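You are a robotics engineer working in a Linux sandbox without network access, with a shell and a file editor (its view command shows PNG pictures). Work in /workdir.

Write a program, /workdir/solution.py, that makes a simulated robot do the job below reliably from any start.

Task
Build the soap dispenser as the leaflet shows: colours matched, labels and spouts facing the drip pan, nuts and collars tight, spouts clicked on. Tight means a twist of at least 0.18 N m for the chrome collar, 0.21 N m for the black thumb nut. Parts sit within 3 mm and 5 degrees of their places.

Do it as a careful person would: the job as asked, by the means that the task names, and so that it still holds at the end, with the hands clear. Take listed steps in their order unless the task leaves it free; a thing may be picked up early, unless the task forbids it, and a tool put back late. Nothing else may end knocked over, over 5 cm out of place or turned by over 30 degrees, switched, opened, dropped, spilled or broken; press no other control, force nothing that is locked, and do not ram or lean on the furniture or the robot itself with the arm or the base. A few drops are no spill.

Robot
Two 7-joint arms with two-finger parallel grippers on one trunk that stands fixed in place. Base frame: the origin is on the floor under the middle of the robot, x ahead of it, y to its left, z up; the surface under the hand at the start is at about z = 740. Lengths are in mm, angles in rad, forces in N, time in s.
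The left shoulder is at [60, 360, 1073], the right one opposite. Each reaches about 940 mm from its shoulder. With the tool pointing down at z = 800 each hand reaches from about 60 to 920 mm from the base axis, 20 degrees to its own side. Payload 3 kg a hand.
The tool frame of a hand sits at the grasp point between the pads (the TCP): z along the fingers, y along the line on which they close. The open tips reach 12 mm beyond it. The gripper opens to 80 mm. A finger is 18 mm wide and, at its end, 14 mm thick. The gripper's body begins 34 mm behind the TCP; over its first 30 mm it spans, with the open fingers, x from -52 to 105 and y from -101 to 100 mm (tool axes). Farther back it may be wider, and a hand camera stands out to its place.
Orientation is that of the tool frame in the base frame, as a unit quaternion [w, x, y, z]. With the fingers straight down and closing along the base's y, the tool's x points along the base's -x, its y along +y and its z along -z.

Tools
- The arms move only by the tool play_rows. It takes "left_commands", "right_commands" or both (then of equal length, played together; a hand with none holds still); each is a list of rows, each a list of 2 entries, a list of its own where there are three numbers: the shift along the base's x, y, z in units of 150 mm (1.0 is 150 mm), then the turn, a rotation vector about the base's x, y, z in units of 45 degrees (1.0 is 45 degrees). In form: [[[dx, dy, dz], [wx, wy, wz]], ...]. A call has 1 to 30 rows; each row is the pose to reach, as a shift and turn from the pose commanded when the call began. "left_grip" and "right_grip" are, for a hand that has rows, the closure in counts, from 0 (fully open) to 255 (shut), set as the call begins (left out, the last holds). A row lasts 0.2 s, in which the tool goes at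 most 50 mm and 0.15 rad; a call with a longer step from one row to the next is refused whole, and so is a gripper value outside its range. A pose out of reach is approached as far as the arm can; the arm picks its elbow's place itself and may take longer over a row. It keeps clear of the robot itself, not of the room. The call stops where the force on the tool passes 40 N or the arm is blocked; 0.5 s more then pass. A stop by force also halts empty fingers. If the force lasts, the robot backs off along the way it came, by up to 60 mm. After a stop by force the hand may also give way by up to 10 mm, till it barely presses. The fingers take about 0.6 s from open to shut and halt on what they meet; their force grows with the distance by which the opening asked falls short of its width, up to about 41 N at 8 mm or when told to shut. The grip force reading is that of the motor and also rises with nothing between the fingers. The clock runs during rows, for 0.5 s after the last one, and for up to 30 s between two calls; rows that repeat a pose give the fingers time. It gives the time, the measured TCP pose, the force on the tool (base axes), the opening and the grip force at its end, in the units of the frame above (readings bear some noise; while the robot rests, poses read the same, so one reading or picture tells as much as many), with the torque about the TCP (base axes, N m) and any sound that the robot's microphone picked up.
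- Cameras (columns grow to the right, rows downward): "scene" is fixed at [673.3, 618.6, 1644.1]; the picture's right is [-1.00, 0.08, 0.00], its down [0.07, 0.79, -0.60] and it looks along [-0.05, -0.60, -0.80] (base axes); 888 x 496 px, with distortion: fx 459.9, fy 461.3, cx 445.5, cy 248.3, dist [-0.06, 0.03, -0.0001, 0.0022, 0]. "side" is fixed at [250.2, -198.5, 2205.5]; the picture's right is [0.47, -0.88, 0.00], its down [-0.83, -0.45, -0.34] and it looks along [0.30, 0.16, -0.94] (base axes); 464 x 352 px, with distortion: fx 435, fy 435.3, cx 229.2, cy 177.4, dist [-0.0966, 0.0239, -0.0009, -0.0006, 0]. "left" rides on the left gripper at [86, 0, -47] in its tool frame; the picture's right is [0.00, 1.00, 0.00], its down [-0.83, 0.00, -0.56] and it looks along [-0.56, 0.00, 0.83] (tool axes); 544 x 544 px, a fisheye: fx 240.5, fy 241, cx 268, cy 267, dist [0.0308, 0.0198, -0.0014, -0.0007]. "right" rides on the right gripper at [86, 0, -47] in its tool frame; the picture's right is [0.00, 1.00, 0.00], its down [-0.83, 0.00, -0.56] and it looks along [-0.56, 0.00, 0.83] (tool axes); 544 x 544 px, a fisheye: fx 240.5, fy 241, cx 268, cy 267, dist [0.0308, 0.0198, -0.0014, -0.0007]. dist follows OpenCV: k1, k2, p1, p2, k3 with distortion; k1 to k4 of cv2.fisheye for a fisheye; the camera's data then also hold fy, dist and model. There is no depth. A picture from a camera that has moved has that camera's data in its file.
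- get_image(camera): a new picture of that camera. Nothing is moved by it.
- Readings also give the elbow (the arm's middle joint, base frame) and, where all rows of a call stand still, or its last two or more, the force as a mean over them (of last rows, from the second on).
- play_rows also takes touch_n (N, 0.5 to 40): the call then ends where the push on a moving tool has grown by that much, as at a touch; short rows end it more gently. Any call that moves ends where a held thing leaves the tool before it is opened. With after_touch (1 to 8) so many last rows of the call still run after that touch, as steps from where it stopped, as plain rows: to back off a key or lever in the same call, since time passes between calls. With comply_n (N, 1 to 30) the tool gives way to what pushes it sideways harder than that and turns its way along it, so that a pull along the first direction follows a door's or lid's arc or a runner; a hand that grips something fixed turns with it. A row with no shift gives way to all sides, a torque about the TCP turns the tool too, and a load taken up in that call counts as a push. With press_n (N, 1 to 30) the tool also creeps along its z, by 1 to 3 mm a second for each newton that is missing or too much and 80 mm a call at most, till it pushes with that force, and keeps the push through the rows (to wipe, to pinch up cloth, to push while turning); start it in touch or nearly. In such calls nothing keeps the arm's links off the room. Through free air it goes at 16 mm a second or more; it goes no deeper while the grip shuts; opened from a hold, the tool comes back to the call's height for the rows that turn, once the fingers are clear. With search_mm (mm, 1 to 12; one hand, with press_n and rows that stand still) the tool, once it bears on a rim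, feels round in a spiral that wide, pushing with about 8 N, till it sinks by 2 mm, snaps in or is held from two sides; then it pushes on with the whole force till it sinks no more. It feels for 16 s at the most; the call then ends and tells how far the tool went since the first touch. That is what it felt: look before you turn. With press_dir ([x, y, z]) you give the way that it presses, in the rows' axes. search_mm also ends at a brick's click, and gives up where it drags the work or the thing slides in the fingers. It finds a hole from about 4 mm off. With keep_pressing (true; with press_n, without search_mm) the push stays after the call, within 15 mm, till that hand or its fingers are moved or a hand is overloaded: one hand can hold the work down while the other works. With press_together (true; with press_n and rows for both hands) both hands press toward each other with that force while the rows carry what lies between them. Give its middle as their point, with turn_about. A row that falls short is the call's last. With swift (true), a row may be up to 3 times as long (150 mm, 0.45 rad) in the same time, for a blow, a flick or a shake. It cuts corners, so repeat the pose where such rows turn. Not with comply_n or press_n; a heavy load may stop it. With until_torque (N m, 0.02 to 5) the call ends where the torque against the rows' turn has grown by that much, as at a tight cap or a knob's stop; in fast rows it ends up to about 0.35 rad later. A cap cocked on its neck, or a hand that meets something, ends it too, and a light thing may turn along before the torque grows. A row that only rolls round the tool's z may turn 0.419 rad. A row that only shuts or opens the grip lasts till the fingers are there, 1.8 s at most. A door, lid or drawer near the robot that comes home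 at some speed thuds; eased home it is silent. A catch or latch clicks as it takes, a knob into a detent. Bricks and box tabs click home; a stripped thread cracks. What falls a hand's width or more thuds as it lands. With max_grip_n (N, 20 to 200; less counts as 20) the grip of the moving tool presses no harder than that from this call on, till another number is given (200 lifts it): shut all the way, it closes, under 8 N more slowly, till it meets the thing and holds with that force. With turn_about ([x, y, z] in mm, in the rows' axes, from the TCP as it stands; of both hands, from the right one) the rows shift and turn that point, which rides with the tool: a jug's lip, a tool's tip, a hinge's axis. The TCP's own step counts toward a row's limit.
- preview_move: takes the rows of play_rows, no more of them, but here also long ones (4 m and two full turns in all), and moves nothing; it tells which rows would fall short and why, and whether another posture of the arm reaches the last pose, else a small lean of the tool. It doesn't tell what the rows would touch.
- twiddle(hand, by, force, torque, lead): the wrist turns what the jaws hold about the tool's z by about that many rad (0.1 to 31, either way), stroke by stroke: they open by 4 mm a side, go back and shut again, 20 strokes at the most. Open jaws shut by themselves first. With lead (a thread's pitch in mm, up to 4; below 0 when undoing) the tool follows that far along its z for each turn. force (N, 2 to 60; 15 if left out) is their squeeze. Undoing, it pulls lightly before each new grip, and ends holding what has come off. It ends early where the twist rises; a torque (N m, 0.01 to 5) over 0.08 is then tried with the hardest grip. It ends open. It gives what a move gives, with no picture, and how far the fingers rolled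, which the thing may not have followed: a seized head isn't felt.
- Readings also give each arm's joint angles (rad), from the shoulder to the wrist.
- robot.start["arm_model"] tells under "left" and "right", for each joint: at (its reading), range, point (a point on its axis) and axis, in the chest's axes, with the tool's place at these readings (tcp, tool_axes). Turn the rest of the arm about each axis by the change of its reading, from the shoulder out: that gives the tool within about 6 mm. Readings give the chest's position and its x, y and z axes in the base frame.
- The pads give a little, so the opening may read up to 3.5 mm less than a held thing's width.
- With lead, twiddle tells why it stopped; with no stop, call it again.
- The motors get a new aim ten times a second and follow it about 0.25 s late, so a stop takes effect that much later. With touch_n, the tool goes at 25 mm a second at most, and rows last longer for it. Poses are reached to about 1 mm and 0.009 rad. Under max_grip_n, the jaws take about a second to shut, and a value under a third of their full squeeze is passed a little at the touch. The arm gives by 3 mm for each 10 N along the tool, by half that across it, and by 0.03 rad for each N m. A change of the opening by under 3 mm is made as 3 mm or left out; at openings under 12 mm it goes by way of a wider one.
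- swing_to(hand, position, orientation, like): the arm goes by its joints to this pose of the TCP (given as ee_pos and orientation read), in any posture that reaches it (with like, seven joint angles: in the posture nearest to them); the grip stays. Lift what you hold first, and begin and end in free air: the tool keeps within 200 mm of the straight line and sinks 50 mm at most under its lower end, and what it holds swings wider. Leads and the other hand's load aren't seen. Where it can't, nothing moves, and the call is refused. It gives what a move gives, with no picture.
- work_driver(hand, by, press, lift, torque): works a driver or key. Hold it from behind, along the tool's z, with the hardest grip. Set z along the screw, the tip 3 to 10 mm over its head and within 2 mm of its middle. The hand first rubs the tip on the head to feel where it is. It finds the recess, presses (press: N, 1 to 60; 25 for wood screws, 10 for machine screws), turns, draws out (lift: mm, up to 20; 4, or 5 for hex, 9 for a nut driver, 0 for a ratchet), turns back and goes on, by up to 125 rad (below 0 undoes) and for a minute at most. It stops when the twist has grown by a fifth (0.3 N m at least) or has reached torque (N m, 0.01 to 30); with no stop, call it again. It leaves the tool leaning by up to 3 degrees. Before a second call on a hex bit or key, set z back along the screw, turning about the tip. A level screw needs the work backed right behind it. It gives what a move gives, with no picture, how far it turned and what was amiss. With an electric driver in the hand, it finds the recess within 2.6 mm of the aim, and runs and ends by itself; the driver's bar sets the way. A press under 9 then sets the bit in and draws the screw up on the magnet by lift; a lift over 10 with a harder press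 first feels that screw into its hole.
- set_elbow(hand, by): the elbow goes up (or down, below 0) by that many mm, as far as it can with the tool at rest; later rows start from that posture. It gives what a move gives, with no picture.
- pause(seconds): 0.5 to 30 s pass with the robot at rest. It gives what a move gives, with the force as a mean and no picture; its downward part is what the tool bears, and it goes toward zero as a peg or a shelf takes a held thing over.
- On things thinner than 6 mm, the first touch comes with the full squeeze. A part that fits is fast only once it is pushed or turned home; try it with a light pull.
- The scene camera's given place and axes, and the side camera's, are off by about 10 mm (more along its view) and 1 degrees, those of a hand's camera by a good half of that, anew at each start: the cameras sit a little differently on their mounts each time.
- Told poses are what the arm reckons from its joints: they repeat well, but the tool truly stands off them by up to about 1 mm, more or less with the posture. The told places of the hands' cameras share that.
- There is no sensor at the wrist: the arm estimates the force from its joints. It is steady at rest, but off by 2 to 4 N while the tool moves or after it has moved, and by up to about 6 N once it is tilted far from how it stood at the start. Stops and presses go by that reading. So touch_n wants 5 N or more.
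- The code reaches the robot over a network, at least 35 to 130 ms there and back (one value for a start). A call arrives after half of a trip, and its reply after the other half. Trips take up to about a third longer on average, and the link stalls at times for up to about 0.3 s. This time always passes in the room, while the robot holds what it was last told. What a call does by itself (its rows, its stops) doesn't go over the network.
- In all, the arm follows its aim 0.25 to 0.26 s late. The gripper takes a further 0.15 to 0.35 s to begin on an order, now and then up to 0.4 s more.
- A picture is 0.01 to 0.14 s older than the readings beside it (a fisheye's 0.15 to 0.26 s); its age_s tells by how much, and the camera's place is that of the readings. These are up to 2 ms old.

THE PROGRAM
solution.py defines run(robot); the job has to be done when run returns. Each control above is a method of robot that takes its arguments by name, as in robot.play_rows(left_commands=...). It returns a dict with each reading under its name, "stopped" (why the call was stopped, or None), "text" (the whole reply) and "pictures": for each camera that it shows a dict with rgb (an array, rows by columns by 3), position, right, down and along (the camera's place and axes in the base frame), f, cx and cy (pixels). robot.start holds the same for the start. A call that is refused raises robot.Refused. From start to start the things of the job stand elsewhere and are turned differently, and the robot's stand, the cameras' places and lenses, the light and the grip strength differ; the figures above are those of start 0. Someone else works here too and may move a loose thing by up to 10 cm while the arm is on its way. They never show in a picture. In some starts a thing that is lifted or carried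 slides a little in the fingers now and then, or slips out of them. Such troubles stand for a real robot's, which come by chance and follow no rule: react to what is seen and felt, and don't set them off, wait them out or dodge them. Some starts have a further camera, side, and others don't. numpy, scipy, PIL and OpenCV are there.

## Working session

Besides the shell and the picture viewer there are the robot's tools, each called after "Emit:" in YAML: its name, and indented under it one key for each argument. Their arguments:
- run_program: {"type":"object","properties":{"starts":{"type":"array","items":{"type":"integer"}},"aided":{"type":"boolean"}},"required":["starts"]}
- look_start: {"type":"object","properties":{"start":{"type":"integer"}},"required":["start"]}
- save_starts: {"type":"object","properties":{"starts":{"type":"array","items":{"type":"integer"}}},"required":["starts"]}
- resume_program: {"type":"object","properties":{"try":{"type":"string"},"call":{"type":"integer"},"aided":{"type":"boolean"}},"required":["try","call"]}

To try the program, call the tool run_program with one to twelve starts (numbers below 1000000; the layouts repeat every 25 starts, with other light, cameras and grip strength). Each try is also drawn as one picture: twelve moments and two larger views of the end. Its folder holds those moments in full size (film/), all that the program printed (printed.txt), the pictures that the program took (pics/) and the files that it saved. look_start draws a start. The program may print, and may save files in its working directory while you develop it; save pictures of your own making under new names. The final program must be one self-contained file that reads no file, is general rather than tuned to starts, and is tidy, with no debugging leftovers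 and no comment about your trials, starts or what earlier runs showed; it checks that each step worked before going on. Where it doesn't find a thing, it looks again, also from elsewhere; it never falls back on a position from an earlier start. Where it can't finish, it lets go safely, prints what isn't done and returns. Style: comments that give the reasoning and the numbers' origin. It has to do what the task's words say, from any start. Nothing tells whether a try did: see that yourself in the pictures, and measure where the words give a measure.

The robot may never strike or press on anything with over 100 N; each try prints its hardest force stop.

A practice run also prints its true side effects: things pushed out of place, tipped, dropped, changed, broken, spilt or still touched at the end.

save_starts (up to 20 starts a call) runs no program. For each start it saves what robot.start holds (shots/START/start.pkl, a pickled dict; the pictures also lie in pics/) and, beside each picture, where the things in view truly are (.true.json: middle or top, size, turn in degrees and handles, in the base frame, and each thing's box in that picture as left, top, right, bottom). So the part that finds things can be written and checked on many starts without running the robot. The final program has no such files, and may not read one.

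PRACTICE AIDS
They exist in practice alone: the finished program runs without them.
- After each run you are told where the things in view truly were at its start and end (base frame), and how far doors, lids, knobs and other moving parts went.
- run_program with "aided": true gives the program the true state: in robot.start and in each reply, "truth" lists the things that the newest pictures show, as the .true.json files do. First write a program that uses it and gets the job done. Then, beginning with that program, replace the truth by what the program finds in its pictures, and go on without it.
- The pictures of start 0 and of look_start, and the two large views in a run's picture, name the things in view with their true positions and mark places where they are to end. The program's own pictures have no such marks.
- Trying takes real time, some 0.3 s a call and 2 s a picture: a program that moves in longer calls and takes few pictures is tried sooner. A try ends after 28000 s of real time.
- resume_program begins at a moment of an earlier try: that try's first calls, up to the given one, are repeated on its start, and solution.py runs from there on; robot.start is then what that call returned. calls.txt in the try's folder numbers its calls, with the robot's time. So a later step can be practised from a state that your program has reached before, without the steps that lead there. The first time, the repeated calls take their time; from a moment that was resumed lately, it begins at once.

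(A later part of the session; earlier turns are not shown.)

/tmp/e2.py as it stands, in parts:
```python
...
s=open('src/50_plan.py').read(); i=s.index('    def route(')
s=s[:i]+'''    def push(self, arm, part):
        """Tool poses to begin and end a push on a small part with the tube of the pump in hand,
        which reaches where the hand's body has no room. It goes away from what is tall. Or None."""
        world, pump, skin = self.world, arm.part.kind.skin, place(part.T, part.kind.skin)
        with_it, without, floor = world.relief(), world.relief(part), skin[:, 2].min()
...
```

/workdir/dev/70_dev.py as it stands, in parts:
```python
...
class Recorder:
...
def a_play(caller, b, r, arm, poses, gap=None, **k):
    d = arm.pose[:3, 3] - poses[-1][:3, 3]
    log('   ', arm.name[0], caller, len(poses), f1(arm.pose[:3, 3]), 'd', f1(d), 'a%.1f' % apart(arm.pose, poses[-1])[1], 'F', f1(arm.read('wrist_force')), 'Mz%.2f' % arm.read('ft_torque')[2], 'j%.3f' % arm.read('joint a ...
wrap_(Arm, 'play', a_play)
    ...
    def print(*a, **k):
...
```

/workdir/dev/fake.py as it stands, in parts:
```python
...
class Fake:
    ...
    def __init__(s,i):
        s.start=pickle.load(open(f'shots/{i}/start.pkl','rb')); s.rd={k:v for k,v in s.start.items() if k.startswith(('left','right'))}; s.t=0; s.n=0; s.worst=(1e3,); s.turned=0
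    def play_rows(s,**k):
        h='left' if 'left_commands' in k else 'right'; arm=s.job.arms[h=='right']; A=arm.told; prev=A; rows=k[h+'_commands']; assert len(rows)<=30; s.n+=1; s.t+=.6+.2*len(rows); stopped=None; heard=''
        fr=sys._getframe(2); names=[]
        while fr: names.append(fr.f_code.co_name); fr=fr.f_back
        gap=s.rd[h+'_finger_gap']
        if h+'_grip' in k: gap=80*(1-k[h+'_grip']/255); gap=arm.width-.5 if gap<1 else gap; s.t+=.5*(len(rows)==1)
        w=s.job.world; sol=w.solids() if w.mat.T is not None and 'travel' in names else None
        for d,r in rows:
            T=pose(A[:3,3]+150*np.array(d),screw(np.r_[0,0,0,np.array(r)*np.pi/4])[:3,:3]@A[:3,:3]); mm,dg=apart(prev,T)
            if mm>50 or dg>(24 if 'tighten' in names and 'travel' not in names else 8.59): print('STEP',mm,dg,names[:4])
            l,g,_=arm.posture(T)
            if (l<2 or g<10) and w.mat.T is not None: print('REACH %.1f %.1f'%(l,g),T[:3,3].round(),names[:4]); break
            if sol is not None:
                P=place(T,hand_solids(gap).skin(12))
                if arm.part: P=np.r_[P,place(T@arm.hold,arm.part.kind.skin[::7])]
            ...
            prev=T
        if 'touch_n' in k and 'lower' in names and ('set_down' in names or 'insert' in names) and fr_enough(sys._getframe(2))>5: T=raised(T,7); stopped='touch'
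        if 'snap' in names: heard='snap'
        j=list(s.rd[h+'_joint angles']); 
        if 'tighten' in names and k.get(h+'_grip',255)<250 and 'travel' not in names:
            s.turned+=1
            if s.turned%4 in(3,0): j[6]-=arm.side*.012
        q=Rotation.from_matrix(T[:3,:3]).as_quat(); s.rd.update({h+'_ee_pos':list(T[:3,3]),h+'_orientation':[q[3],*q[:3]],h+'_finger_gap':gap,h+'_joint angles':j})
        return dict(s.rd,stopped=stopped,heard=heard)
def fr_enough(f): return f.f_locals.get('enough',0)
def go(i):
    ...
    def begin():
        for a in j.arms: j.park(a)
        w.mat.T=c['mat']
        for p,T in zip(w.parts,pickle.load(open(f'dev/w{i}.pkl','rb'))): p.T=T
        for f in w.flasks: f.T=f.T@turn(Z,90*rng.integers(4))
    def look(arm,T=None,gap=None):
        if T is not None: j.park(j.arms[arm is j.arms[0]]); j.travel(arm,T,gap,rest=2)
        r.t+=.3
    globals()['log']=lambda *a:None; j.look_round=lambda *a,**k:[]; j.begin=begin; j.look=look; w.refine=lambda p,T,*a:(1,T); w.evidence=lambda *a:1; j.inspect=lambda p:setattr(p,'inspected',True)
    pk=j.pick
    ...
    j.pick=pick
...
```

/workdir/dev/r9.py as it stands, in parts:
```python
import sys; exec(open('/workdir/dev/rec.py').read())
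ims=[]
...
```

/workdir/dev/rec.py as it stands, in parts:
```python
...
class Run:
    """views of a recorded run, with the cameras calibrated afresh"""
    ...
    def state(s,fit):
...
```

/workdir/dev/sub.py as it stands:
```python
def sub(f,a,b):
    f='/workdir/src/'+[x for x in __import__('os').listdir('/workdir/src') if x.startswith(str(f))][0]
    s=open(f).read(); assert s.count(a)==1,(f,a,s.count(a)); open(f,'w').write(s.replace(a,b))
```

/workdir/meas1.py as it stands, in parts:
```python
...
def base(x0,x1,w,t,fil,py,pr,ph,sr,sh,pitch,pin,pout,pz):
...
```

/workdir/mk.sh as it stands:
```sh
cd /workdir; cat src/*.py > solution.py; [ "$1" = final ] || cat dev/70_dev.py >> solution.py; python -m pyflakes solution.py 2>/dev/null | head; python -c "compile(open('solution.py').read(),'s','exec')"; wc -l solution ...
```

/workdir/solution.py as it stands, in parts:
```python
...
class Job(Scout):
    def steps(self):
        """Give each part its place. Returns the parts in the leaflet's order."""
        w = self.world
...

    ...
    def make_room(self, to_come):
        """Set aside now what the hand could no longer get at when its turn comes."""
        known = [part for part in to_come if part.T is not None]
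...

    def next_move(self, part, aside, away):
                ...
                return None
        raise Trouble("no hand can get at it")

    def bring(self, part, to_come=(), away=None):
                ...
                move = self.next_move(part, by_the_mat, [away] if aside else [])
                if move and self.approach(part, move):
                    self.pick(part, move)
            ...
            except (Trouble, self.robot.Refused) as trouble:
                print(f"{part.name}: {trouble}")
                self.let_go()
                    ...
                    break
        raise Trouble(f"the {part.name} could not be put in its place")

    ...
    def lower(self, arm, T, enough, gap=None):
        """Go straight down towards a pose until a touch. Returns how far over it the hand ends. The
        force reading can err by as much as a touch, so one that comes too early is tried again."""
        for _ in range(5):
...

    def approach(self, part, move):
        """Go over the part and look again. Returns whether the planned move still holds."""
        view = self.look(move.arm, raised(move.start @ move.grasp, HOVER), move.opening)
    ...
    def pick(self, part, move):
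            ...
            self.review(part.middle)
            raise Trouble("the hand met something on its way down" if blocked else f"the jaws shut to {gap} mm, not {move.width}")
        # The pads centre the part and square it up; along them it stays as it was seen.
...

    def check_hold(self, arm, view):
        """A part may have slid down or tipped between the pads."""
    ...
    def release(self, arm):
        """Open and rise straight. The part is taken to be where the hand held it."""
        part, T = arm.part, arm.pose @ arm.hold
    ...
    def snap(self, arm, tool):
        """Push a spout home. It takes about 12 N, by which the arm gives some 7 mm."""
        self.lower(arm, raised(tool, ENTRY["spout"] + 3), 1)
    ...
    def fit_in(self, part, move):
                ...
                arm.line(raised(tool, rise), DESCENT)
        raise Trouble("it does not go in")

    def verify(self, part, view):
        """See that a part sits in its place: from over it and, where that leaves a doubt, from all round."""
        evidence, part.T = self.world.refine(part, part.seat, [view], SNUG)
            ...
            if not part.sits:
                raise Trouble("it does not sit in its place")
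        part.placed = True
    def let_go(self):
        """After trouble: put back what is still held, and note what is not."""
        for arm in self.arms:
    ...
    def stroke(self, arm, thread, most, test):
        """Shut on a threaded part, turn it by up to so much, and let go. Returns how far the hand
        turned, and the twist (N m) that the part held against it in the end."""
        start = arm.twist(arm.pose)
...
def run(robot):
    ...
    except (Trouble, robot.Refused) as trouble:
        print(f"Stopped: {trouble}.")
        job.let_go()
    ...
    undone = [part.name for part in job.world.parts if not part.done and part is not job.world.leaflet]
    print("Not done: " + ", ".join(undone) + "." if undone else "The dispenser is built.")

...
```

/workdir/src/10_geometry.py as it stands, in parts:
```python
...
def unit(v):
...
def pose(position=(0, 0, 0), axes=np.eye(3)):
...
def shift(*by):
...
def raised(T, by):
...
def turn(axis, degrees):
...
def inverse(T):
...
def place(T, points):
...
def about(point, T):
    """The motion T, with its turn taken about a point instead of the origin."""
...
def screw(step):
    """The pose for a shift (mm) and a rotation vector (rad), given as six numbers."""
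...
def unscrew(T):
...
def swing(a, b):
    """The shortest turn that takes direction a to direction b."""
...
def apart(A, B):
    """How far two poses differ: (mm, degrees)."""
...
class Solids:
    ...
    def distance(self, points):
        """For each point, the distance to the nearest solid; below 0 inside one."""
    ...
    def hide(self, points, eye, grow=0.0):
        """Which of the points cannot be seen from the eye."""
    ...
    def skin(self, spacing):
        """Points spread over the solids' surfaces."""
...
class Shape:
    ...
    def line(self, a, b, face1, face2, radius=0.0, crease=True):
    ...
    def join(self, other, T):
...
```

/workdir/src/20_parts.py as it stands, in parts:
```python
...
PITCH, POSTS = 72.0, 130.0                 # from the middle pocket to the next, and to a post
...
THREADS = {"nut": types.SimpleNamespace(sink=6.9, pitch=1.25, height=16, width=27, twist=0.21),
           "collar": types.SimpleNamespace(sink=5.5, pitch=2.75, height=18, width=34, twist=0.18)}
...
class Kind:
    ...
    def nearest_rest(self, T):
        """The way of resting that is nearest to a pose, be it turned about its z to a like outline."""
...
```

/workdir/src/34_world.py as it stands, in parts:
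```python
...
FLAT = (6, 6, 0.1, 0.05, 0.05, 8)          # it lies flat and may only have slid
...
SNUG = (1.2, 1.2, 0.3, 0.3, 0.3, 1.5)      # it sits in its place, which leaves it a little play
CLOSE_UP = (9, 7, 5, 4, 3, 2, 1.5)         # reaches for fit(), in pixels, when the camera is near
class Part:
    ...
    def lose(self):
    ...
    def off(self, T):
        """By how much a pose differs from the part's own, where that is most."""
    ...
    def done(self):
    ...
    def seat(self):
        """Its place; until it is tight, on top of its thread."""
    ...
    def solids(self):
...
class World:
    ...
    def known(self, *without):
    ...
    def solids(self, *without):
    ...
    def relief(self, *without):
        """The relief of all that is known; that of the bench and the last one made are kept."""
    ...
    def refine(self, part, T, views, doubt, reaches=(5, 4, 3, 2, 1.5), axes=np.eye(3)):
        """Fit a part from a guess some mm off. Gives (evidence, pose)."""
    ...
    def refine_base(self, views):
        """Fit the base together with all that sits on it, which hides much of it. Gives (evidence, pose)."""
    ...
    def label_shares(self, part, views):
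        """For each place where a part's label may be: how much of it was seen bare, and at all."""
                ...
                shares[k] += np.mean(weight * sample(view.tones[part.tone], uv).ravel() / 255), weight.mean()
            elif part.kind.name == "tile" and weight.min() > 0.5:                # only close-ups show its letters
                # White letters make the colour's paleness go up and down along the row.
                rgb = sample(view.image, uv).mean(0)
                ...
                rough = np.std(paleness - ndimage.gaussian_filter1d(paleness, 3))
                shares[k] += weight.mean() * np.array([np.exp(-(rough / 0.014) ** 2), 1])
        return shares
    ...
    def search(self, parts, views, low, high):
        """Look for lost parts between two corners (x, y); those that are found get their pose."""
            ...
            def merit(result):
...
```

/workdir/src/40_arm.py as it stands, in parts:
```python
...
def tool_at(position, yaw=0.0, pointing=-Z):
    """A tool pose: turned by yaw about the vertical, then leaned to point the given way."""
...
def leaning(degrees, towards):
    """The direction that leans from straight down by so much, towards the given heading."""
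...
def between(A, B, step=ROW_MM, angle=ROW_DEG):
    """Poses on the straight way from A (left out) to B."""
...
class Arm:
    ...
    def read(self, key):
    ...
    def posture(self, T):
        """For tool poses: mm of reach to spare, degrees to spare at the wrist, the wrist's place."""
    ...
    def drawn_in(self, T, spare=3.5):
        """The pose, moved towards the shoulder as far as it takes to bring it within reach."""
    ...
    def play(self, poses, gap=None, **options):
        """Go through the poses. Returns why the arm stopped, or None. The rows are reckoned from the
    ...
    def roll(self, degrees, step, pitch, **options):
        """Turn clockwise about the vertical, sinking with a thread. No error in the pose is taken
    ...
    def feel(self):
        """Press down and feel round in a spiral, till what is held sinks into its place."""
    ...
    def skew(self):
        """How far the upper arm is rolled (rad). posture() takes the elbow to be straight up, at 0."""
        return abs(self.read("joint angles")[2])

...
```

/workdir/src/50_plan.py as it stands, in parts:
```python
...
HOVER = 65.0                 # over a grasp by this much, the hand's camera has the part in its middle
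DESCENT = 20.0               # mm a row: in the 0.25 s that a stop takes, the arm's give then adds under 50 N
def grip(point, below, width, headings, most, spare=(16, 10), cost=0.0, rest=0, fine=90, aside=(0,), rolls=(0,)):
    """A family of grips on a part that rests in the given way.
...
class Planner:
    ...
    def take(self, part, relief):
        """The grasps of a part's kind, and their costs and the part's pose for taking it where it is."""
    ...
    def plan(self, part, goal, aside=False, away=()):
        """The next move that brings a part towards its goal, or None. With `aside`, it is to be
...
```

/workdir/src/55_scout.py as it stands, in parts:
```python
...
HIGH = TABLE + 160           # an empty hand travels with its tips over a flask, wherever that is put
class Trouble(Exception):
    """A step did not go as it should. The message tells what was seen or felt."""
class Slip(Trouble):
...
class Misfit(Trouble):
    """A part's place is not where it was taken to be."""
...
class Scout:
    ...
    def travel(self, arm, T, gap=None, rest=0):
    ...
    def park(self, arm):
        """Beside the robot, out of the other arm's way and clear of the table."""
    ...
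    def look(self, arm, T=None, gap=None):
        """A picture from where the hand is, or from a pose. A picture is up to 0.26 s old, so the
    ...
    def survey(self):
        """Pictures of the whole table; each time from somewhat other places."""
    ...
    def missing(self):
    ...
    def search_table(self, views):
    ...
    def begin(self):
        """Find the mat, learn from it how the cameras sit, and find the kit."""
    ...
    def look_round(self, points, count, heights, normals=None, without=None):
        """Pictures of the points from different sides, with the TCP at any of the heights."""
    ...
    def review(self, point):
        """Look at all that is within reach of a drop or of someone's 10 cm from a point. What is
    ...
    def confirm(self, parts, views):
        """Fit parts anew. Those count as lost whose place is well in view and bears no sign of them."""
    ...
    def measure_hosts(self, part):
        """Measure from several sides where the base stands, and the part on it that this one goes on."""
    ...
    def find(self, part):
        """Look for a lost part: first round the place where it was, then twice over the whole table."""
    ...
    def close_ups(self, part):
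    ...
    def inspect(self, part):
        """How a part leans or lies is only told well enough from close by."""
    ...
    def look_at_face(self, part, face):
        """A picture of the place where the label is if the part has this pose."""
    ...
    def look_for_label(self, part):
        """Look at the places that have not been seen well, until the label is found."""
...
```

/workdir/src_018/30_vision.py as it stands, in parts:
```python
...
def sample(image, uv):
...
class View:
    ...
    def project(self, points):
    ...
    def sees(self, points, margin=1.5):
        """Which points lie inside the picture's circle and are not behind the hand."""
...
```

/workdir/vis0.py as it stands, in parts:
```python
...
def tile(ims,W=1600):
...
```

```bash
cd /workdir && cat > src/60_job.py <<'E'


# --------------------------------------------------------------------------------------------
# The job.
# --------------------------------------------------------------------------------------------

TOUCH = 6.0                  # N: over the 4 N by which the force reading errs in a move


class Job(Scout):
    def steps(self):
        """Give each part its place. Returns the parts in the leaflet's order."""
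        w = self.world
        by_side = lambda parts: sorted(parts, key=lambda part: 0 if part.T is None else -part.T[1, 3])
        steps = [(w.pan, w.base, (-70, 0, 0)), (w.grid, w.pan, (0, 0, 3.8)),
                 *((tile, w.base, (-35, tile.y, 0)) for tile in w.tiles),
                 *((flask, w.base, (0, flask.y, 0)) for flask in w.flasks), (w.bar, w.base, (0, 0, 90.5)),
                 *((nut, w.base, (0, y, 95.5)) for nut, y in zip(by_side(w.nuts), (POSTS, -POSTS))),
                 *((part, flask, (0, 0, z)) for parts, z in ((by_side(w.pumps), 111), (by_side(w.collars), 99), (w.spouts, 131))
                   for part, flask in zip(parts, w.flasks))]
        for part, host, offset in steps:
            part.host, part.on_host = host, shift(offset)
        return [part for part, _, _ in steps]

    def build(self):
        world = self.world
        self.begin()
        if self.missing():                 # what stands where isn't known could be knocked over
            self.search_table(self.survey())
        self.find(world.base)
        world.base.placed = True
        order = self.steps()
        # The step that is due is always the first one not done, so what gets knocked out is put back.
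        for _ in range(len(order) + 6):
            to_come = [part for part in order if not part.done]
            if to_come:
                self.bring(to_come[0], to_come)
            else:
                points = np.concatenate([place(part.T, part.shape.edges[::len(part.shape.edges) // 4, :3]) for part in order])
                self.confirm([world.base, *order], self.look_round(points, 4, (HIGH + 45, HIGH + 90)))
                if all(part.done for part in order):
                    return

    def bring(self, part, to_come=(), away=()):
        """Put a part in its place and make it fast, in as many moves as that takes. Given points
        to keep away from, only set it aside."""
        troubles = []
        for _ in range(20):
            try:
                if self.advance(part, to_come, away):
                    return
            except (Trouble, self.robot.Refused) as trouble:
                print(f"{part.name}: {trouble}")
                self.let_go()
                troubles.append(type(trouble))
                if len(troubles) == 8 or troubles.count(Missing) == 2:
                    break
        raise Trouble(f"the {part.name} could not be put in its place")

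    def advance(self, part, to_come, away):
        """Do the next thing that a part needs. Returns whether that was the last."""
        self.find(part)
        if not part.upright and not part.inspected:
            self.inspect(part)
        if part.faces is not None and not len(away):
            self.look_for_label(part)
        # A part that only fell into its place may be caught just over it: it is put in anew.
        part.placed = part.placed or (part.fitted and part.sits)
        if part.placed:
            if not part.done:
                self.tighten(part)
            return True
        if part.kind.name in ("flask", "pump"):                  # these are what gets in the hand's way
            self.make_room(to_come)
        # What leans is set on its foot first, and so is a part whose label is still hidden.
        move = self.next_move(part, len(away) or part.faces is not None or (part.kind.stands and not part.upright), away)
        if not move:
            return False
        try:
            if not self.approach(part, move):
                return False
            self.pick(part, move)
            if move.final:
                self.rake(move.arm, to_come)
                self.fit_in(part, move)
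            else:
                self.set_down(move.arm, move.to)
        except (Trouble, self.robot.Refused) as trouble:
            if not isinstance(trouble, Slip):                    # another grip may do better
                part.misses.append(move.start @ move.grasp)
            raise
        return len(away) > 0 or part.done

    # ---- Making room

    def effort(self, part, *without):
        """How awkward it is to take a part where it is; infinite if it can't be done."""
        return self.planner.take(part, self.world.relief(part, *without))[1].min()

    def make_room(self, to_come):
        """Set aside now what the hand could no longer get at when its turn comes."""
        for k, part in enumerate(to_come[1:], 1):
            if part.T is None and part.last is not None:
                self.review(place(part.last, part.kind.middle))
            if part.T is not None:
                with self.world.supposing({other: other.seat for other in to_come[:k]}):
                    shut_in = np.isinf(self.effort(part))
                if shut_in and self.planner.plan(part, part.seat, True, [part.middle]):
                    self.bring(part, away=[part.middle])

    def next_move(self, part, aside, away):
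        """A move for the part; if there is none, a loose part that is in the way is set aside first."""
        move = self.planner.plan(part, part.seat, aside, away)
        if move:
            return move
        near = sorted(self.world.loose(part), key=lambda other: other.solids.distance(part.middle[None])[0])[:5]
        for group in [[other] for other in near] + [near[:2], near[:3], near]:
            with self.world.supposing(dict.fromkeys(group)):
                freed = self.planner.plan(part, part.seat, aside, away)
            for other in group if freed else ():
                needed = np.concatenate([place(T, part.kind.skin[::len(part.kind.skin) // 20]) for T in (part.T, freed.to)])
                if self.planner.plan(other, other.seat, True, needed):
                    self.bring(other, away=needed)
                    return None
        part.ghosts.append(part.middle)
        part.lose()
        raise Trouble("no hand can get at it")

    def rake(self, arm, to_come):
        """With a pump in hand, push out into the open what stands in too tight a nook for a hand."""
        world = self.world
        for part in world.loose() if arm.part in world.pumps else ():
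            if part in to_come and part.kind.radius < 45 and np.isinf(self.effort(part, *world.loose())):
                for _ in range(6):
                    push = self.effort(part, *world.loose()) > 7 and self.planner.push(arm, part)
                    if not push:
                        break
                    self.travel(arm, raised(push[0], 35))
                    if self.lower(arm, push[0], 1.5) < 3:
                        arm.line(push[1], 5, touch_n=TOUCH)
                    arm.line(raised(arm.pose, 45), DESCENT, rest=2)
                    if not arm.holding:
                        raise Slip()
                    view = self.look(arm)
                    self.check_hold(arm, view)
                    self.inspect(part, [view])

    # ---- Taking

    def lower(self, arm, T, enough):
        """Go straight down towards a pose until a touch. Returns how far over it the hand ends. The
        force reading can err by as much as a touch, so one that comes too early is tried again."""
        for _ in range(5):
            before = arm.pose[2, 3]
            stopped = arm.line(T, 5, touch_n=TOUCH)
            short = arm.pose[2, 3] - T[2, 3]
            if arm.part and not arm.holding:
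                raise Slip()
            if not stopped and short > 1.5:                      # it bears on something: ease off
                arm.play([raised(arm.pose, short - 0.5)])
            if not stopped or short <= enough or before - arm.pose[2, 3] < 0.8:
                break
        return short

    def approach(self, part, move):
        """Go over the part and look again. Returns whether the planned move still holds."""
        view = self.look(move.arm, raised(move.start @ move.grasp, HOVER), move.opening)
        evidence, T = self.world.refine(part, part.T, [view], FLAT, CLOSE_UP)
        if part.kind.fold == 0 and part.upright:                 # a round part keeps the turn it was given
            T = shift(T[:3, 3] - part.T[:3, 3]) @ part.T
        if not part.inspected and (evidence < 1.2 * part.kind.seen or part.off(T) > 3):
            self.inspect(part)
            return False
        # One picture tells distance and turn poorly; the earlier ones make up for that. If it was
        # seen a moment ago and shows little from here, the fingers hide it.
        if evidence > part.kind.seen:
            T = self.world.refine(part, part.T, [view, *part.views], FLAT, CLOSE_UP)[1]
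            if part.kind.fold == 0 and part.upright:
                T = shift(T[:3, 3] - part.T[:3, 3]) @ part.T
            moved, move.start, part.T = part.off(T), T @ inverse(part.T) @ move.start, T
            return moved < 3.5
        return True

    def pick(self, part, move):
        arm, tool = move.arm, move.start @ move.grasp
        arm.width, rise = move.width, self.planner.rise(part, part.T, self.world.relief(part)) + 10
        arm.line(raised(tool, HOVER - 8))
        blocked = self.lower(arm, tool, 1.5) > 2.5
        if not blocked:
            arm.grip(0, max_grip_n=200)
        if blocked or not arm.holding:
            gap = arm.gap
            arm.grip(move.opening)
            arm.line(raised(arm.pose, HOVER), DESCENT)
            part.ghosts.append(part.middle)
            part.lose()
            raise Trouble("the hand met something on its way down" if blocked else f"the jaws shut to {gap} mm, not {move.width}")
        # The pads centre the part and square it up; along them it stays as it was seen.
        x, _, z, _, tip, _ = unscrew(inverse(arm.pose) @ tool)
        arm.part, arm.hold, arm.origin = part, screw(np.array([x, 0, z, 0, tip, 0])) @ inverse(move.grasp), move.start
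        part.last, part.T, part.fitted, part.turned, part.ghosts = part.T, None, False, 0.0, []
        arm.line(raised(arm.pose, rise), DESCENT)
        if not arm.holding:
            raise Slip()

    # ---- Putting

    def check_hold(self, arm, view):
        """A part may have slid down or tipped between the pads, and a spout may have turned."""
        part, T = arm.part, arm.pose @ arm.hold
        closing = arm.pose[:3, 1]
        axes = np.transpose([unit(np.cross(closing, Z)), closing, unit(np.cross(np.cross(closing, Z), closing))])
        doubt = 0.7, 0.3, 4, 0.3, 5, 3 if part in self.world.spouts else 0.5
        evidence, seen = self.world.refine(part, T, [view], doubt, CLOSE_UP, axes)
        with self.world.supposing({part: T}):
            if part.off(seen) > 1.5 and evidence > max(self.world.evidence(part, T, [view]) + 0.1, part.kind.seen):
                arm.hold = inverse(arm.pose) @ seen

    def check_host(self, part, view):
        """Whether the place for a part is still about where it was. One picture doesn't tell the
        base's place better than the survey did, unless it has been pushed. A flask or the pan has
        play, and is fitted anew."""
        world = self.world
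        evidence, T = world.refine_base([view])
        moved = np.linalg.norm(place(T @ inverse(world.base.T), part.seat[:3, 3]) - part.seat[:3, 3])
        if evidence > world.base.kind.seen and 1.5 < moved < 6:
            world.move(world.base, T)
        if part.host is not world.base:
            sign, T = world.refine(part.host, part.host.T, [view], (1, 1, 0.1, 0.1, 0.1, 1))
            world.move(part.host, T if sign > part.host.kind.seen else part.host.T)
        return evidence > 0.15 and moved < 6

    def release(self, arm):
        """Open and rise straight. The part is taken to be where the hand held it."""
        part, T = arm.part, arm.pose @ arm.hold
        arm.grip(min(max(arm.width + 12, 13), 80))
        arm.part, part.T, part.views, part.inspected = None, T, [], False
        arm.line(arm.drawn_in(raised(arm.pose, HOVER)), DESCENT, rest=2)

    def set_down(self, arm, T):
        part = arm.part
        rise = self.planner.rise(part, T, self.world.relief()) + 20
        self.check_hold(arm, self.look(arm, raised(T @ inverse(arm.hold), rise)))
        tool = T @ inverse(arm.hold)
        arm.line(raised(tool, rise - 3))
        if abs(T[2, 2]) > 0.99 and not part.kind.stands:         # into a holder
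            self.insert(arm, tool)
        else:
            self.lower(arm, raised(tool, -7), 10)
        short = arm.pose[2, 3] - tool[2, 3]
        self.release(arm)
        if abs(short) > 4 or not part.upright:
            # Let go of on its edge or on something else, it falls onto its nearest side.
            rest = part.kind.nearest_rest(part.T)
            part.T = about(part.middle, swing((part.T @ inverse(rest))[:3, 2], Z)) @ part.T
        part.T = raised(part.T, place(T, part.kind.skin)[:, 2].min() - place(part.T, part.kind.skin)[:, 2].min())

    def insert(self, arm, tool):
        """Lower a part into its place; where it catches on the rim, feel or tap round the spot. It
        is in once it is well under the rim: it may have slid down a few mm in the fingers."""
        kind = arm.part.kind
        self.lower(arm, raised(tool, kind.entry + 3), 1)
        taps = [(0, 0)] + [(radius, 60 * k + 30 * ring) for ring, radius in enumerate((1.1, 2.2)) for k in range(6)]
        for radius, towards in taps:
            aim = shift(radius * leaning(90, towards)) @ tool
            if radius:
                arm.play([raised(arm.pose, 3), raised(aim, arm.pose[2, 3] + 3 - aim[2, 3])])
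            over = self.lower(arm, raised(aim, -7), 9) - 7
            # Feeling round bears on the rim all the while, so it is only for parts that go into the base itself.
            if not radius and min(kind.entry / 2, 5) <= over < kind.entry + 5 and kind.name in ("pan", "tile", "nut"):
                arm.play([raised(arm.pose, 1)])
                arm.feel()
                over = arm.pose[2, 3] - tool[2, 3]
            if over < min(kind.entry / 2, 5) and arm.holding:
                return True
        return False

    def snap(self, arm, tool):
        """Push a spout home. It takes about 12 N, by which the arm gives some 7 mm."""
        self.lower(arm, raised(tool, arm.part.kind.entry + 3), 1)
        for depth in (8, 12):
            arm.play(between(arm.pose, raised(tool, -depth), 3) + [raised(tool, -depth), raised(tool, -depth / 2), tool], touch_n=24)
            arm.part.tight = "snap" in self.readings["heard"]
            if arm.part.tight or arm.pose[2, 3] > tool[2, 3] + 6:
                break
        return arm.part.tight

    def fit_in(self, part, move):
        arm, spin = move.arm, inverse(part.seat) @ move.to
        rise = self.planner.rise(part, part.seat, self.world.relief()) + 18
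        view = self.look(arm, raised(part.seat @ spin @ inverse(arm.hold), rise))
        self.check_hold(arm, view)
        with self.world.supposing({part: arm.pose @ arm.hold}):                  # it hides what is behind it
            as_known = self.check_host(part, view)
        if as_known or part.retried:
            tool = part.seat @ spin @ inverse(arm.hold)
            arm.line(raised(tool, rise - 4))
            if self.snap(arm, tool) if part in self.world.spouts else self.insert(arm, tool):
                self.release(arm)
                part.fitted = True
                return self.verify(part, [self.look(arm)])
            arm.line(raised(tool, rise), DESCENT)
        self.let_go()
        self.measure_hosts(part)
        part.retried = True
        raise Trouble("it does not go in" if as_known else "its place is not as it was seen before")

    def verify(self, part, views):
        """See that a part sits in its place: from over it and, where that leaves a doubt, from all round."""
        world, part.T = self.world, part.seat
        evidence, T = world.refine(part, part.seat, views, SNUG)
        if evidence < part.kind.seen:
            views = self.close_ups(part)
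            evidence, T = world.refine(part, part.seat, views, SNUG)
            if evidence < 0.8 * part.kind.seen and not part.tight:
                part.lose()
                raise Trouble("it does not sit in its place")
        part.T = T
        if part.kind.label is not None:
            if world.label_shares(part, views)[0, 1] < 0.15:
                views = self.look_at_face(part, part.T)
            bare, weight = world.label_shares(part, views)[0]
            if weight > 0.08 and bare > 0.26 * weight:
                part.lose()
                raise Trouble("its label is not in front")
        part.placed = True

    def let_go(self):
        """After trouble: put back what is still held, and note what is not."""
        for arm in self.arms:
            part = arm.part
            if part and arm.holding:
                try:
                    self.set_down(arm, arm.origin)
                except (Trouble, self.robot.Refused) as trouble:
                    print(f"{part.name}: {trouble}")
            if arm.part:
                self.release(arm)
                part.lose()

    # ---- Screwing

    def stroke(self, arm, thread, most, test):
        """Shut on a threaded part, turn it by up to so much, and let go. Returns how far the hand
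        turned and the twist (N m) that the part held against it in the end, or None for no part."""
        start, arm.width = arm.twist(arm.pose), thread.width
        # At this squeeze the pads slip at some 0.6 N m: well over what is asked, and no thread strips.
        arm.grip(0, max_grip_n=25)
        found = arm.holding
        if found and not test:
            arm.roll(most, 20, thread.pitch, until_torque=0.35)
        if found:
            arm.roll(12, 3, thread.pitch)
        turned, torque, joint = start - arm.twist(arm.pose), arm.read("ft_torque")[2], arm.read("joint angles")[6]
        arm.grip(thread.width + 10)
        # The torque reading is rough. The wrist gives by 0.03 rad for each N m, and how far it
        # springs back as the jaws open tells the twist better.
        twist = 0.25 * (torque - arm.read("ft_torque")[2]) + 0.75 * arm.side * (joint - arm.read("joint angles")[6]) / 0.03
        return (turned, twist) if found else None

    def tighten(self, part):
        """Turn a nut or a collar, stroke by stroke, until it holds against the fingers twice running."""
        thread = THREADS[part.kind.name]
        aim, full = tool_at(place(part.seat, (0, 0, thread.height - thread.sink))), 360 * thread.sink / thread.pitch
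        arm = max(self.arms, key=lambda arm: arm.posture(aim)[0])
        first = arm.side * np.degrees(arm.last_joint.mean()) + 125
        tool = aim @ turn(Z, arm.twist(aim) - first)
        self.look(arm, arm.drawn_in(raised(tool, HOVER - 15)), thread.width + 12)
        found, held = self.lower(arm, tool, 1.5) < 2.5, 0
        while found and held < 2 and part.turned < full + 900:
            at = first - arm.twist(arm.pose)
            if at > 200:
                arm.roll(-at, 23, thread.pitch)
                at = 0
                if apart(arm.pose, tool)[0] > 0.8:
                    arm.play([tool])
            if found := self.stroke(arm, thread, 235 - at, held):
                part.turned, held = part.turned + found[0], held + 1 if found[1] > 0.8 * thread.twist else 0
        # One that binds before its thread is run down is cocked, and is taken off again.
        part.tight = held == 2 and part.turned > 0.6 * full
        if found and not part.tight:
            self.readings.update(self.robot.twiddle(hand=arm.name, by=-np.radians(min(part.turned, full) + 90), lead=-thread.pitch))
            arm.grip(thread.width + 10)
            part.fitted = False
        arm.line(arm.drawn_in(raised(arm.pose, HOVER - 15)), DESCENT)
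        if not part.tight:
            part.lose()
            self.measure_hosts(part)
            raise Trouble("it does not run down its thread" if found else "the fingers do not find it on its thread")
        part.T = part.seat


def run(robot):
    cv2.setNumThreads(1)
    job = Job(robot)
    try:
        job.build()
    except (Trouble, robot.Refused) as trouble:
        print(f"Stopped: {trouble}.")
        job.let_go()
    for arm in job.arms:
        with contextlib.suppress(Trouble, robot.Refused):
            job.park(arm)
    undone = [part.name for part in job.world.parts if not part.done and part is not job.world.leaflet]
    print("Not done: " + ", ".join(undone) + "." if undone else "The dispenser is built.")
E
cat > /tmp/e3.py <<'E'
import sys; sys.path.insert(0,'dev')
from sub import sub
sub(10,'import copy\n','import contextlib\nimport copy\n')
sub(34,'''    def loose(self, *without):''','''    @contextlib.contextmanager
    def supposing(self, poses):
        """For a while, take parts to be at other poses, or (None) not to be there at all."""
        before = {part: part.T for part in poses}
        for part in poses:
            part.T = poses[part]
        yield
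        for part in poses:
            part.T = before[part]

    def loose(self, *without):''')
sub(34,'''        self.misses = []                   # tool''','''        self.retried = False               # whether its place has been measured anew
        self.misses = []                   # tool''')
sub(34,'''    def search(self, parts, views, low, high):
        """Look for lost parts between two corners (x, y); those that are found get their pose."""''','''    def search(self, parts, views, low, high, strict=1.0):
        """Look for lost parts between two corners (x, y); those that are found get their pose."""''')
sub(34,'''merit(best := max(results, key=merit)) > kind.seen:''','''merit(best := max(results, key=merit)) > strict * kind.seen:''')
sub(34,'''return evidence - 0.12 * sum(''','''return evidence - 0.06 * sum(''')
sub(55,'''class Misfit(Trouble):
    """A part's place is not where it was taken to be."""


''','')
sub(55,'''            before = {other: other.T for other in world.known() if other.placed}
            for other in before:
                other.T = None
            world.search([base], self.survey(), points.mean(0)[:2] - 280, points.mean(0)[:2] + 280)
            T = base.T
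            for other in before:
                other.T = before[other]
''','''            views = self.survey()
            with world.supposing({other: None for other in world.known() if other.placed}):
                world.search([base], views, points.mean(0)[:2] - 280, points.mean(0)[:2] + 280)
                T = base.T
''')
sub(55,'''    def search_table(self, views):''','''    def search_table(self, views, strict=1.0):''')
sub(55,'''(x + 262, y + 570))''','''(x + 262, y + 570), strict)''')
sub(55,'''twice over the whole table."""
        if part.T is None and part.last is not None:
            self.review(place(part.last, part.kind.middle))
        for _ in range(2):
            if part.T is None:
                self.search_table(self.survey())''','''twice over the whole table.
        In the end a fainter sign of it will do, as it is looked at closely before it is touched."""
        if part.T is None and part.last is not None:
            self.review(place(part.last, part.kind.middle))
        for strict in (1.0, 0.75):
            if part.T is None:
                self.search_table(self.survey(), strict)''')
sub(55,'''    def inspect(self, part):
        """How a part leans or lies is only told well enough from close by."""
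        views, middle, wide = self.close_ups(part), part.middle, 45 + part.kind.radius''','''    def inspect(self, part, views=None):
        """How a part leans or lies is only told well enough from close by."""
        views, middle, wide = views or self.close_ups(part), part.middle, 45 + part.kind.radius''')
sub(55,'''middle[:2] + wide)
''','''middle[:2] + wide, 0.85)
''')
sub(55,'''        part.inspected = True
''','''        part.inspected = len(views) > 1
''')
sub(55,'''        for face in part.T @ part.kind.likes:
            k = np.abs(part.T @ part.kind.likes - face).sum((1, 2)).argmin()''','''        for face in part.T @ part.kind.likes:
            k = np.abs(part.T @ part.kind.likes - face).sum((1, 2)).argmin()      # the pose turns as more is seen''')
E
python /tmp/e3.py && bash mk.sh && cat > dev/t5.py <<'E'
# roughness of tiles' faces and base fits in recorded runs
import sys; exec(open('/workdir/dev/rec.py').read())
for name in sys.argv[1:]:
    R=Run(name); w=R.w; o=[]; b=[]
    for f in R.fits:
        part,view=R.state(f)
        if part.kind.name=='tile' and f[0] in('approach','verify') and f[5]>.45:
            part.T=f[4]; r=[]
            for like in part.kind.likes:
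                face=part.T@like; P=place(face,part.kind.label); s=view.eye-P.mean((0,1)); q=-face[:3,0]@unit(s)*200**2/(s@s)
                wt=(view.sees(P.reshape(-1,3))&~w.solids(part).hide(P.reshape(-1,3),view.eye,3)).min()*q
                rgb=sample(view.image,view.project(P)).mean(0); pal=rgb.min(1)/(rgb.max(1)+1)
                if wt>.3: r.append('%d:%.0f(%.1f)'%(len(r) if 0 else [np.allclose(like,l) for l in part.kind.likes].index(True),1000*np.std(pal-ndimage.gaussian_filter1d(pal,3)),wt))
            o.append(part.tone[0]+f[0][0]+' '+' '.join(r))
        if f[0]=='check_hold':
            for p in w.parts: p.placed=p is w.base or (p.T is not None and p is not w.leaflet and (abs(place(inverse(w.base.T),p.middle)-[-35,0,70])<[60,140,100]).all())
            part.T=f[3]; part.placed=False
            if abs(place(inverse(w.base.T),part.middle)[:2]-[-35,0]).max()<135:
                e,T=w.refine_base([view]); d=place(T@inverse(w.base.T),part.middle)-part.middle
                b.append('%s %.2f %.1f,%.1f'%(part.kind.name[:3],e,*d[:2]))
    print(name,' | '.join(o)); print('    ',' | '.join(b))
E
(OMP_NUM_THREADS=1 python dev/t5.py 017_start{0,1,2,3,4} > v/o1.txt 2>&1 & OMP_NUM_THREADS=1 python dev/t5.py 017_start{5,6,7} 018_start{2,13} > v/o2.txt 2>&1; wait; cat v/o1.txt v/o2.txt)
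```

```text
2387 solution.py
017_start0 ga  | gv  | oa  | ov  | pa  | pv 
     pan 0.72 -0.7,0.9 | gri 0.86 0.6,-0.1 | til 0.51 0.0,0.6 | til 0.73 -1.2,0.5 | til 0.45 -0.1,0.4 | fla 0.53 -0.7,-0.7 | fla 0.66 0.1,-0.1 | fla 0.59 0.7,-0.5 | fla 0.70 -0.6,0.3 | bar 0.48 -1.4,0.2 | nut 0.64 0.4,0.1
017_start1 
     pan 0.90 -1.0,1.5
017_start2 ga  | gv  | oa  | ov  | pa  | pv 
     pan 0.89 0.2,0.7 | gri 0.79 -0.2,-0.1 | til 0.57 -0.9,0.3 | til 0.74 -0.3,0.3 | til 0.52 -0.1,-0.4 | fla 0.69 0.8,-0.4 | fla 0.73 -0.6,0.0 | fla 0.71 -0.5,0.7 | fla 0.73 -0.5,0.7 | fla 0.81 0.5,0.4 | fla 0.70 -0.5,0.3 | fla 0.73 -0.5,0.1 | fla 0.70 -0.5,0.4 | bar 0.57 0.2,-0.0 | nut 0.72 -0.7,0.1
017_start3 ga  | gv  | oa  | ov  | pa  | pv 
     pan 0.84 -1.0,0.3 | gri 0.88 -0.1,-0.2 | til 0.39 0.1,0.8 | til 0.78 -0.3,0.1 | til 0.41 -0.1,-0.1 | fla 0.49 -0.1,0.9 | fla 0.64 -0.4,0.8 | fla 0.64 -0.2,0.0 | bar 0.57 0.1,0.4 | nut 0.54 -0.5,0.4
017_start4 ga  | gv  | oa  | ov  | pa  | pv 
     pan 0.81 -0.6,1.6 | gri 0.82 -0.8,-1.3 | til 0.51 -0.9,0.6 | til 0.70 -0.7,0.3 | til 0.38 0.0,0.3
017_start5 ga  | gv  | oa 0:68(2.1) | ov 0:64(2.2) | pa  | pv 
     pan 0.87 -0.4,0.7 | gri 0.56 -0.4,-0.8 | til 0.40 -0.3,-0.0 | til 0.36 0.7,-0.1 | til 0.54 -1.0,-0.7 | fla 0.73 -1.1,-0.5 | fla 0.64 -0.8,0.2 | fla 0.68 -0.4,0.9 | bar 0.45 -0.2,0.4 | nut 0.68 -0.5,0.3
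017_start6 ga 0:66(1.6)
     pan 0.86 -0.1,2.5 | gri 0.71 -0.4,-1.0
017_start7 ga  | gv  | oa  | ov  | pa  | pv 
     pan 0.91 -0.3,0.4 | gri 0.74 -0.5,-0.7 | til 0.49 0.3,0.1 | til 0.77 0.9,0.6 | til 0.67 0.2,0.3 | fla 0.64 0.5,0.5
018_start2 
     fla 0.85 -0.0,-0.7 | fla 0.66 -0.2,-0.7 | fla 0.50 -0.2,-0.0 | pum 0.63 -0.2,0.1 | pum 0.64 -0.4,-0.4 | pum 0.67 0.0,0.1 | col 0.62 -2.0,1.7 | col 0.65 0.1,-0.5
018_start13 
     fla 0.59 -1.0,-0.2 | fla 0.61 -0.7,-0.3 | fla 0.56 -0.2,-0.3 | pum 0.67 -0.3,0.0 | pum 0.65 -0.4,-0.5 | pum 0.67 -0.4,-0.3 | col 0.60 0.9,-0.2
```

```bash
cd /workdir && cat > dev/t6.py <<'E'
import sys; exec(open('/workdir/dev/rec.py').read())
for name in sys.argv[1:]:
    R=Run(name); w=R.w; o={'print':[],'plain':[]}
    for n in range(2,min(len(R.pics),60)):
        view=R.view(n)
        for t in w.tiles:
          for T in [w.mat.T@shift(-120,y,0) for y in (205,275,345)]+[R.base@shift(-35,t.y,0)]:
            if np.linalg.norm(view.eye-T[:3,3])>230: continue
            for q in w.parts: q.T=None
            if not view.sees(place(T,[(0,0,20)]))[0] or sample(view.tones[t.tone],view.project(place(T,[(0,0,25),(0,15,25),(0,-15,25)]))[None]).min()<150: continue
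            e,T=w.refine(t,T,[view],SNUG)
            if e<.4: continue
            for k,(face,dz) in enumerate([(T,0),(T@t.kind.likes[1],0),(T,-7),(T@t.kind.likes[1],-7)]):
                P=place(face,t.kind.label+[0,0,dz]); s=view.eye-P.mean((0,1)); sq=-face[:3,0]@unit(s); wt=view.sees(P.reshape(-1,3)).min()*sq*200**2/(s@s)
                rgb=sample(view.image,view.project(P)).mean(0); pal=rgb.min(1)/(rgb.max(1)+1)
                if wt>.4: o['plain' if k else 'print'].append('%s%s%.0f(%.1f/%.1f)'%(t.tone[0],'' if k==0 else 'bfg'[k-1],1000*np.std(pal-ndimage.gaussian_filter1d(pal,3)),wt,sq))
    print(name); [print('  ',k,' '.join(v[:22])) for k,v in o.items()]
E
(OMP_NUM_THREADS=1 python dev/t6.py 018_start{0,5,7} 017_start{0,2} > v/o1.txt 2>&1 & OMP_NUM_THREADS=1 python dev/t6.py 017_start{3,4,5,7} 018_start4 > v/o2.txt 2>&1; wait; cat v/o1.txt v/o2.txt)
```

```text
018_start0
   print g111(1.5/0.7) o16(0.6/0.5) p59(1.2/0.7) g131(1.6/0.7) o61(1.5/0.7) p50(1.0/0.6) o78(1.6/0.7) p73(1.4/0.7) g59(0.6/0.5) o66(1.4/0.7) g56(0.7/0.6) g57(0.7/0.6) o59(1.9/0.8) g59(0.7/0.6) g50(0.5/0.5) o50(1.0/0.7) p103(1.4/0.7)
   plain gf17(1.4/0.7) of4(0.5/0.5) pf6(1.1/0.6) gf33(1.4/0.7) of7(1.4/0.7) pf10(0.9/0.6) of21(1.4/0.7) pf15(1.2/0.7) gf4(0.6/0.5) of5(1.3/0.7) gf5(0.7/0.6) gf4(0.7/0.6) of5(1.8/0.8) gf7(0.7/0.6) gf13(0.5/0.5) of6(0.9/0.6) pf6(1.3/0.7)
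018_start5
   print o70(2.1/0.8) p47(1.4/0.7) o59(2.2/0.8)
   plain of15(1.9/0.8) pf6(1.3/0.7) of9(2.0/0.8) ob7(2.7/0.1) og8(2.0/0.1)
018_start7
   print g79(1.9/0.7) o11(0.5/0.5) p57(1.2/0.6) g159(1.9/0.7) o73(1.8/0.7) p58(1.2/0.6) o92(1.8/0.7) p80(1.8/0.7) o58(1.7/0.7) o51(1.2/0.6)
   plain gf8(1.7/0.7) of4(0.5/0.5) pf5(1.1/0.6) gf46(1.7/0.7) of6(1.6/0.7) pf6(1.1/0.6) of17(1.6/0.7) pf6(1.6/0.7) of17(1.6/0.7) of14(1.1/0.6)
017_start0
   print g93(0.4/0.3) o39(0.5/0.3) g54(0.4/0.3)
   plain of17(0.4/0.3)
017_start2
   print o26(1.2/0.7) o21(0.5/0.5) p57(0.6/0.5) g52(0.4/0.4) o30(0.5/0.4)
   plain gb21(0.5/0.5) gg22(0.5/0.4) of12(1.1/0.7) of14(0.4/0.5) pf36(0.5/0.5) of16(0.4/0.4) pb62(0.5/0.5) pg26(0.5/0.5) ob18(0.5/0.5) og27(0.4/0.5)
017_start3
   print g85(0.9/0.3) g70(0.4/0.3) o21(0.9/0.5) p62(1.2/0.6) o32(0.6/0.4) p66(0.8/0.5) g62(1.2/0.7)
   plain ob8(0.6/0.6) og12(0.6/0.6) gf44(0.8/0.3) of43(0.8/0.5) pf51(1.1/0.5) of34(0.5/0.4) pf24(0.7/0.5) gf23(1.1/0.7)
017_start4
   print 
   plain 
017_start5
   print o68(2.1/0.8) p45(1.4/0.7) o64(2.2/0.8) g44(0.5/0.3) o29(0.5/0.3) g35(0.4/0.3) o33(0.5/0.4) p27(0.4/0.3) o47(0.7/0.4) o34(0.5/0.3) p31(0.5/0.3)
   plain of17(1.9/0.8) pf6(1.3/0.7) of13(1.9/0.8) gf28(0.4/0.3) of17(0.4/0.3) of14(0.5/0.3) of25(0.6/0.3) of17(0.4/0.3) pf23(0.4/0.3)
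017_start7
   print 
   plain 
018_start4
   print 
   plain 
```

```bash
cd /workdir && cat > /tmp/e4.py <<'E'
import sys; sys.path.insert(0,'dev')
from sub import sub
sub(34,'weight.min() > 0.5:                # only','weight.min() > 0.9:                # only')
sub(34,'''                # White letters make the colour's paleness go up and down along the row.''','''                # White letters make the colour's paleness go up and down along the row: by 0.045 or
                # more, against 0.02 on a bare face.''')
sub(34,'(rough / 0.014)','(rough / 0.027)')
sub(60,'and 1.5 < moved < 6:','and 3 < moved < 7:')
sub(60,'and moved < 6','and moved < 7')
s=open('dev/fake.py').read()
s=s.replace("(24 if 'tighten' in names and 'travel' not in names else 8.59)","(24 if 'tighten' in names and 'travel' not in names else 8.59)")
s=s.replace("""            s.turned+=1
            if s.turned%4 in(3,0): j[6]-=arm.side*.012""","""            p=[f.f_locals['part'] for f in frames if f.f_code.co_name=='tighten'][0]; th=THREADS[p.kind.name]
            if p.turned>360*th.sink/th.pitch-200: j[6]-=arm.side*.012""")
s=s.replace("while fr: names.append(fr.f_code.co_name); fr=fr.f_back","frames=[]\n        while fr: names.append(fr.f_code.co_name); frames.append(fr); fr=fr.f_back")
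s=s.replace("h+'_joint angles':j})","h+'_joint angles':j,h+'_finger_force':20 if gap<79 else 0})")
s=s.replace("        if 'snap' in names: heard='snap'\n","""        if 'snap' in names: heard='snap'
        if names[1]=='rake' and 'touch_n' in k:
            p=[f.f_locals['part'] for f in frames if f.f_code.co_name=='rake'][0]; a,b=(place(S@arm.hold,(0,0,-90))[:2] for S in (A,T)); c=p.T[:2,3]+s.rng.normal(0,1.5,2)
            for u in np.linspace(0,1,80):
                q=a+(b-a)*u; d=c-q
                if np.linalg.norm(d)<14.25: c=q+unit(.6*unit(d)+.4*unit(d+.0*(b-a)))*14.25
            p.T=about(np.r_[c,0],turn(Z,s.rng.normal(0,15)))@shift(*(c-p.T[:2,3]),0)@p.T; s.ev.append('rake*(%.0f,%.0f)'%(c[0],c[1]-w.base.T[1,3]))
""")
s=s.replace("s.turned=0\n","s.turned=0; s.rng=np.random.default_rng(i)\n")
s=s.replace("ev=[]","ev=r.ev=[]")
s=s.replace("""        for f in w.flasks: f.T=f.T@turn(Z,90*rng.integers(4))""","""        for f in w.flasks: f.T=f.T@turn(Z,90*rng.integers(4))
        for p in w.parts: p.faces=None""")
s=s.replace("j.inspect=lambda p:setattr(p,'inspected',True)","j.inspect=lambda p,v=None:setattr(p,'inspected',True); w.refine_base=lambda v:(1,w.base.T); w.label_shares=lambda *a:np.array([[0,1.]]*4); j.confirm=lambda *a:None")
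s=s.replace("        for a in j.arms: j.park(a)\n","")
open('dev/fake.py','w').write(s)
E
python /tmp/e4.py; cat > dev/fall.sh <<'E'
export OMP_NUM_THREADS=1; cd /workdir; (python dev/fake.py $(seq 0 12) > v/o1.txt 2>&1 & python dev/fake.py $(seq 13 24) > v/o2.txt 2>&1; wait); cat v/o1.txt v/o2.txt | cut -c1-260
E
time OMP_NUM_THREADS=1 python dev/fake.py 8 2>&1 | tail -20
```

```text
8 t 1004 calls 485 cpu 38 (np.float64(7.8), 270, ['advance', 'bring']) barR* flaL* flaL* rake*(804,-223) rake*(790,-242) colL* spoR* spoR*
real	0m38.741s
user	0m37.962s
sys	0m0.595s
```

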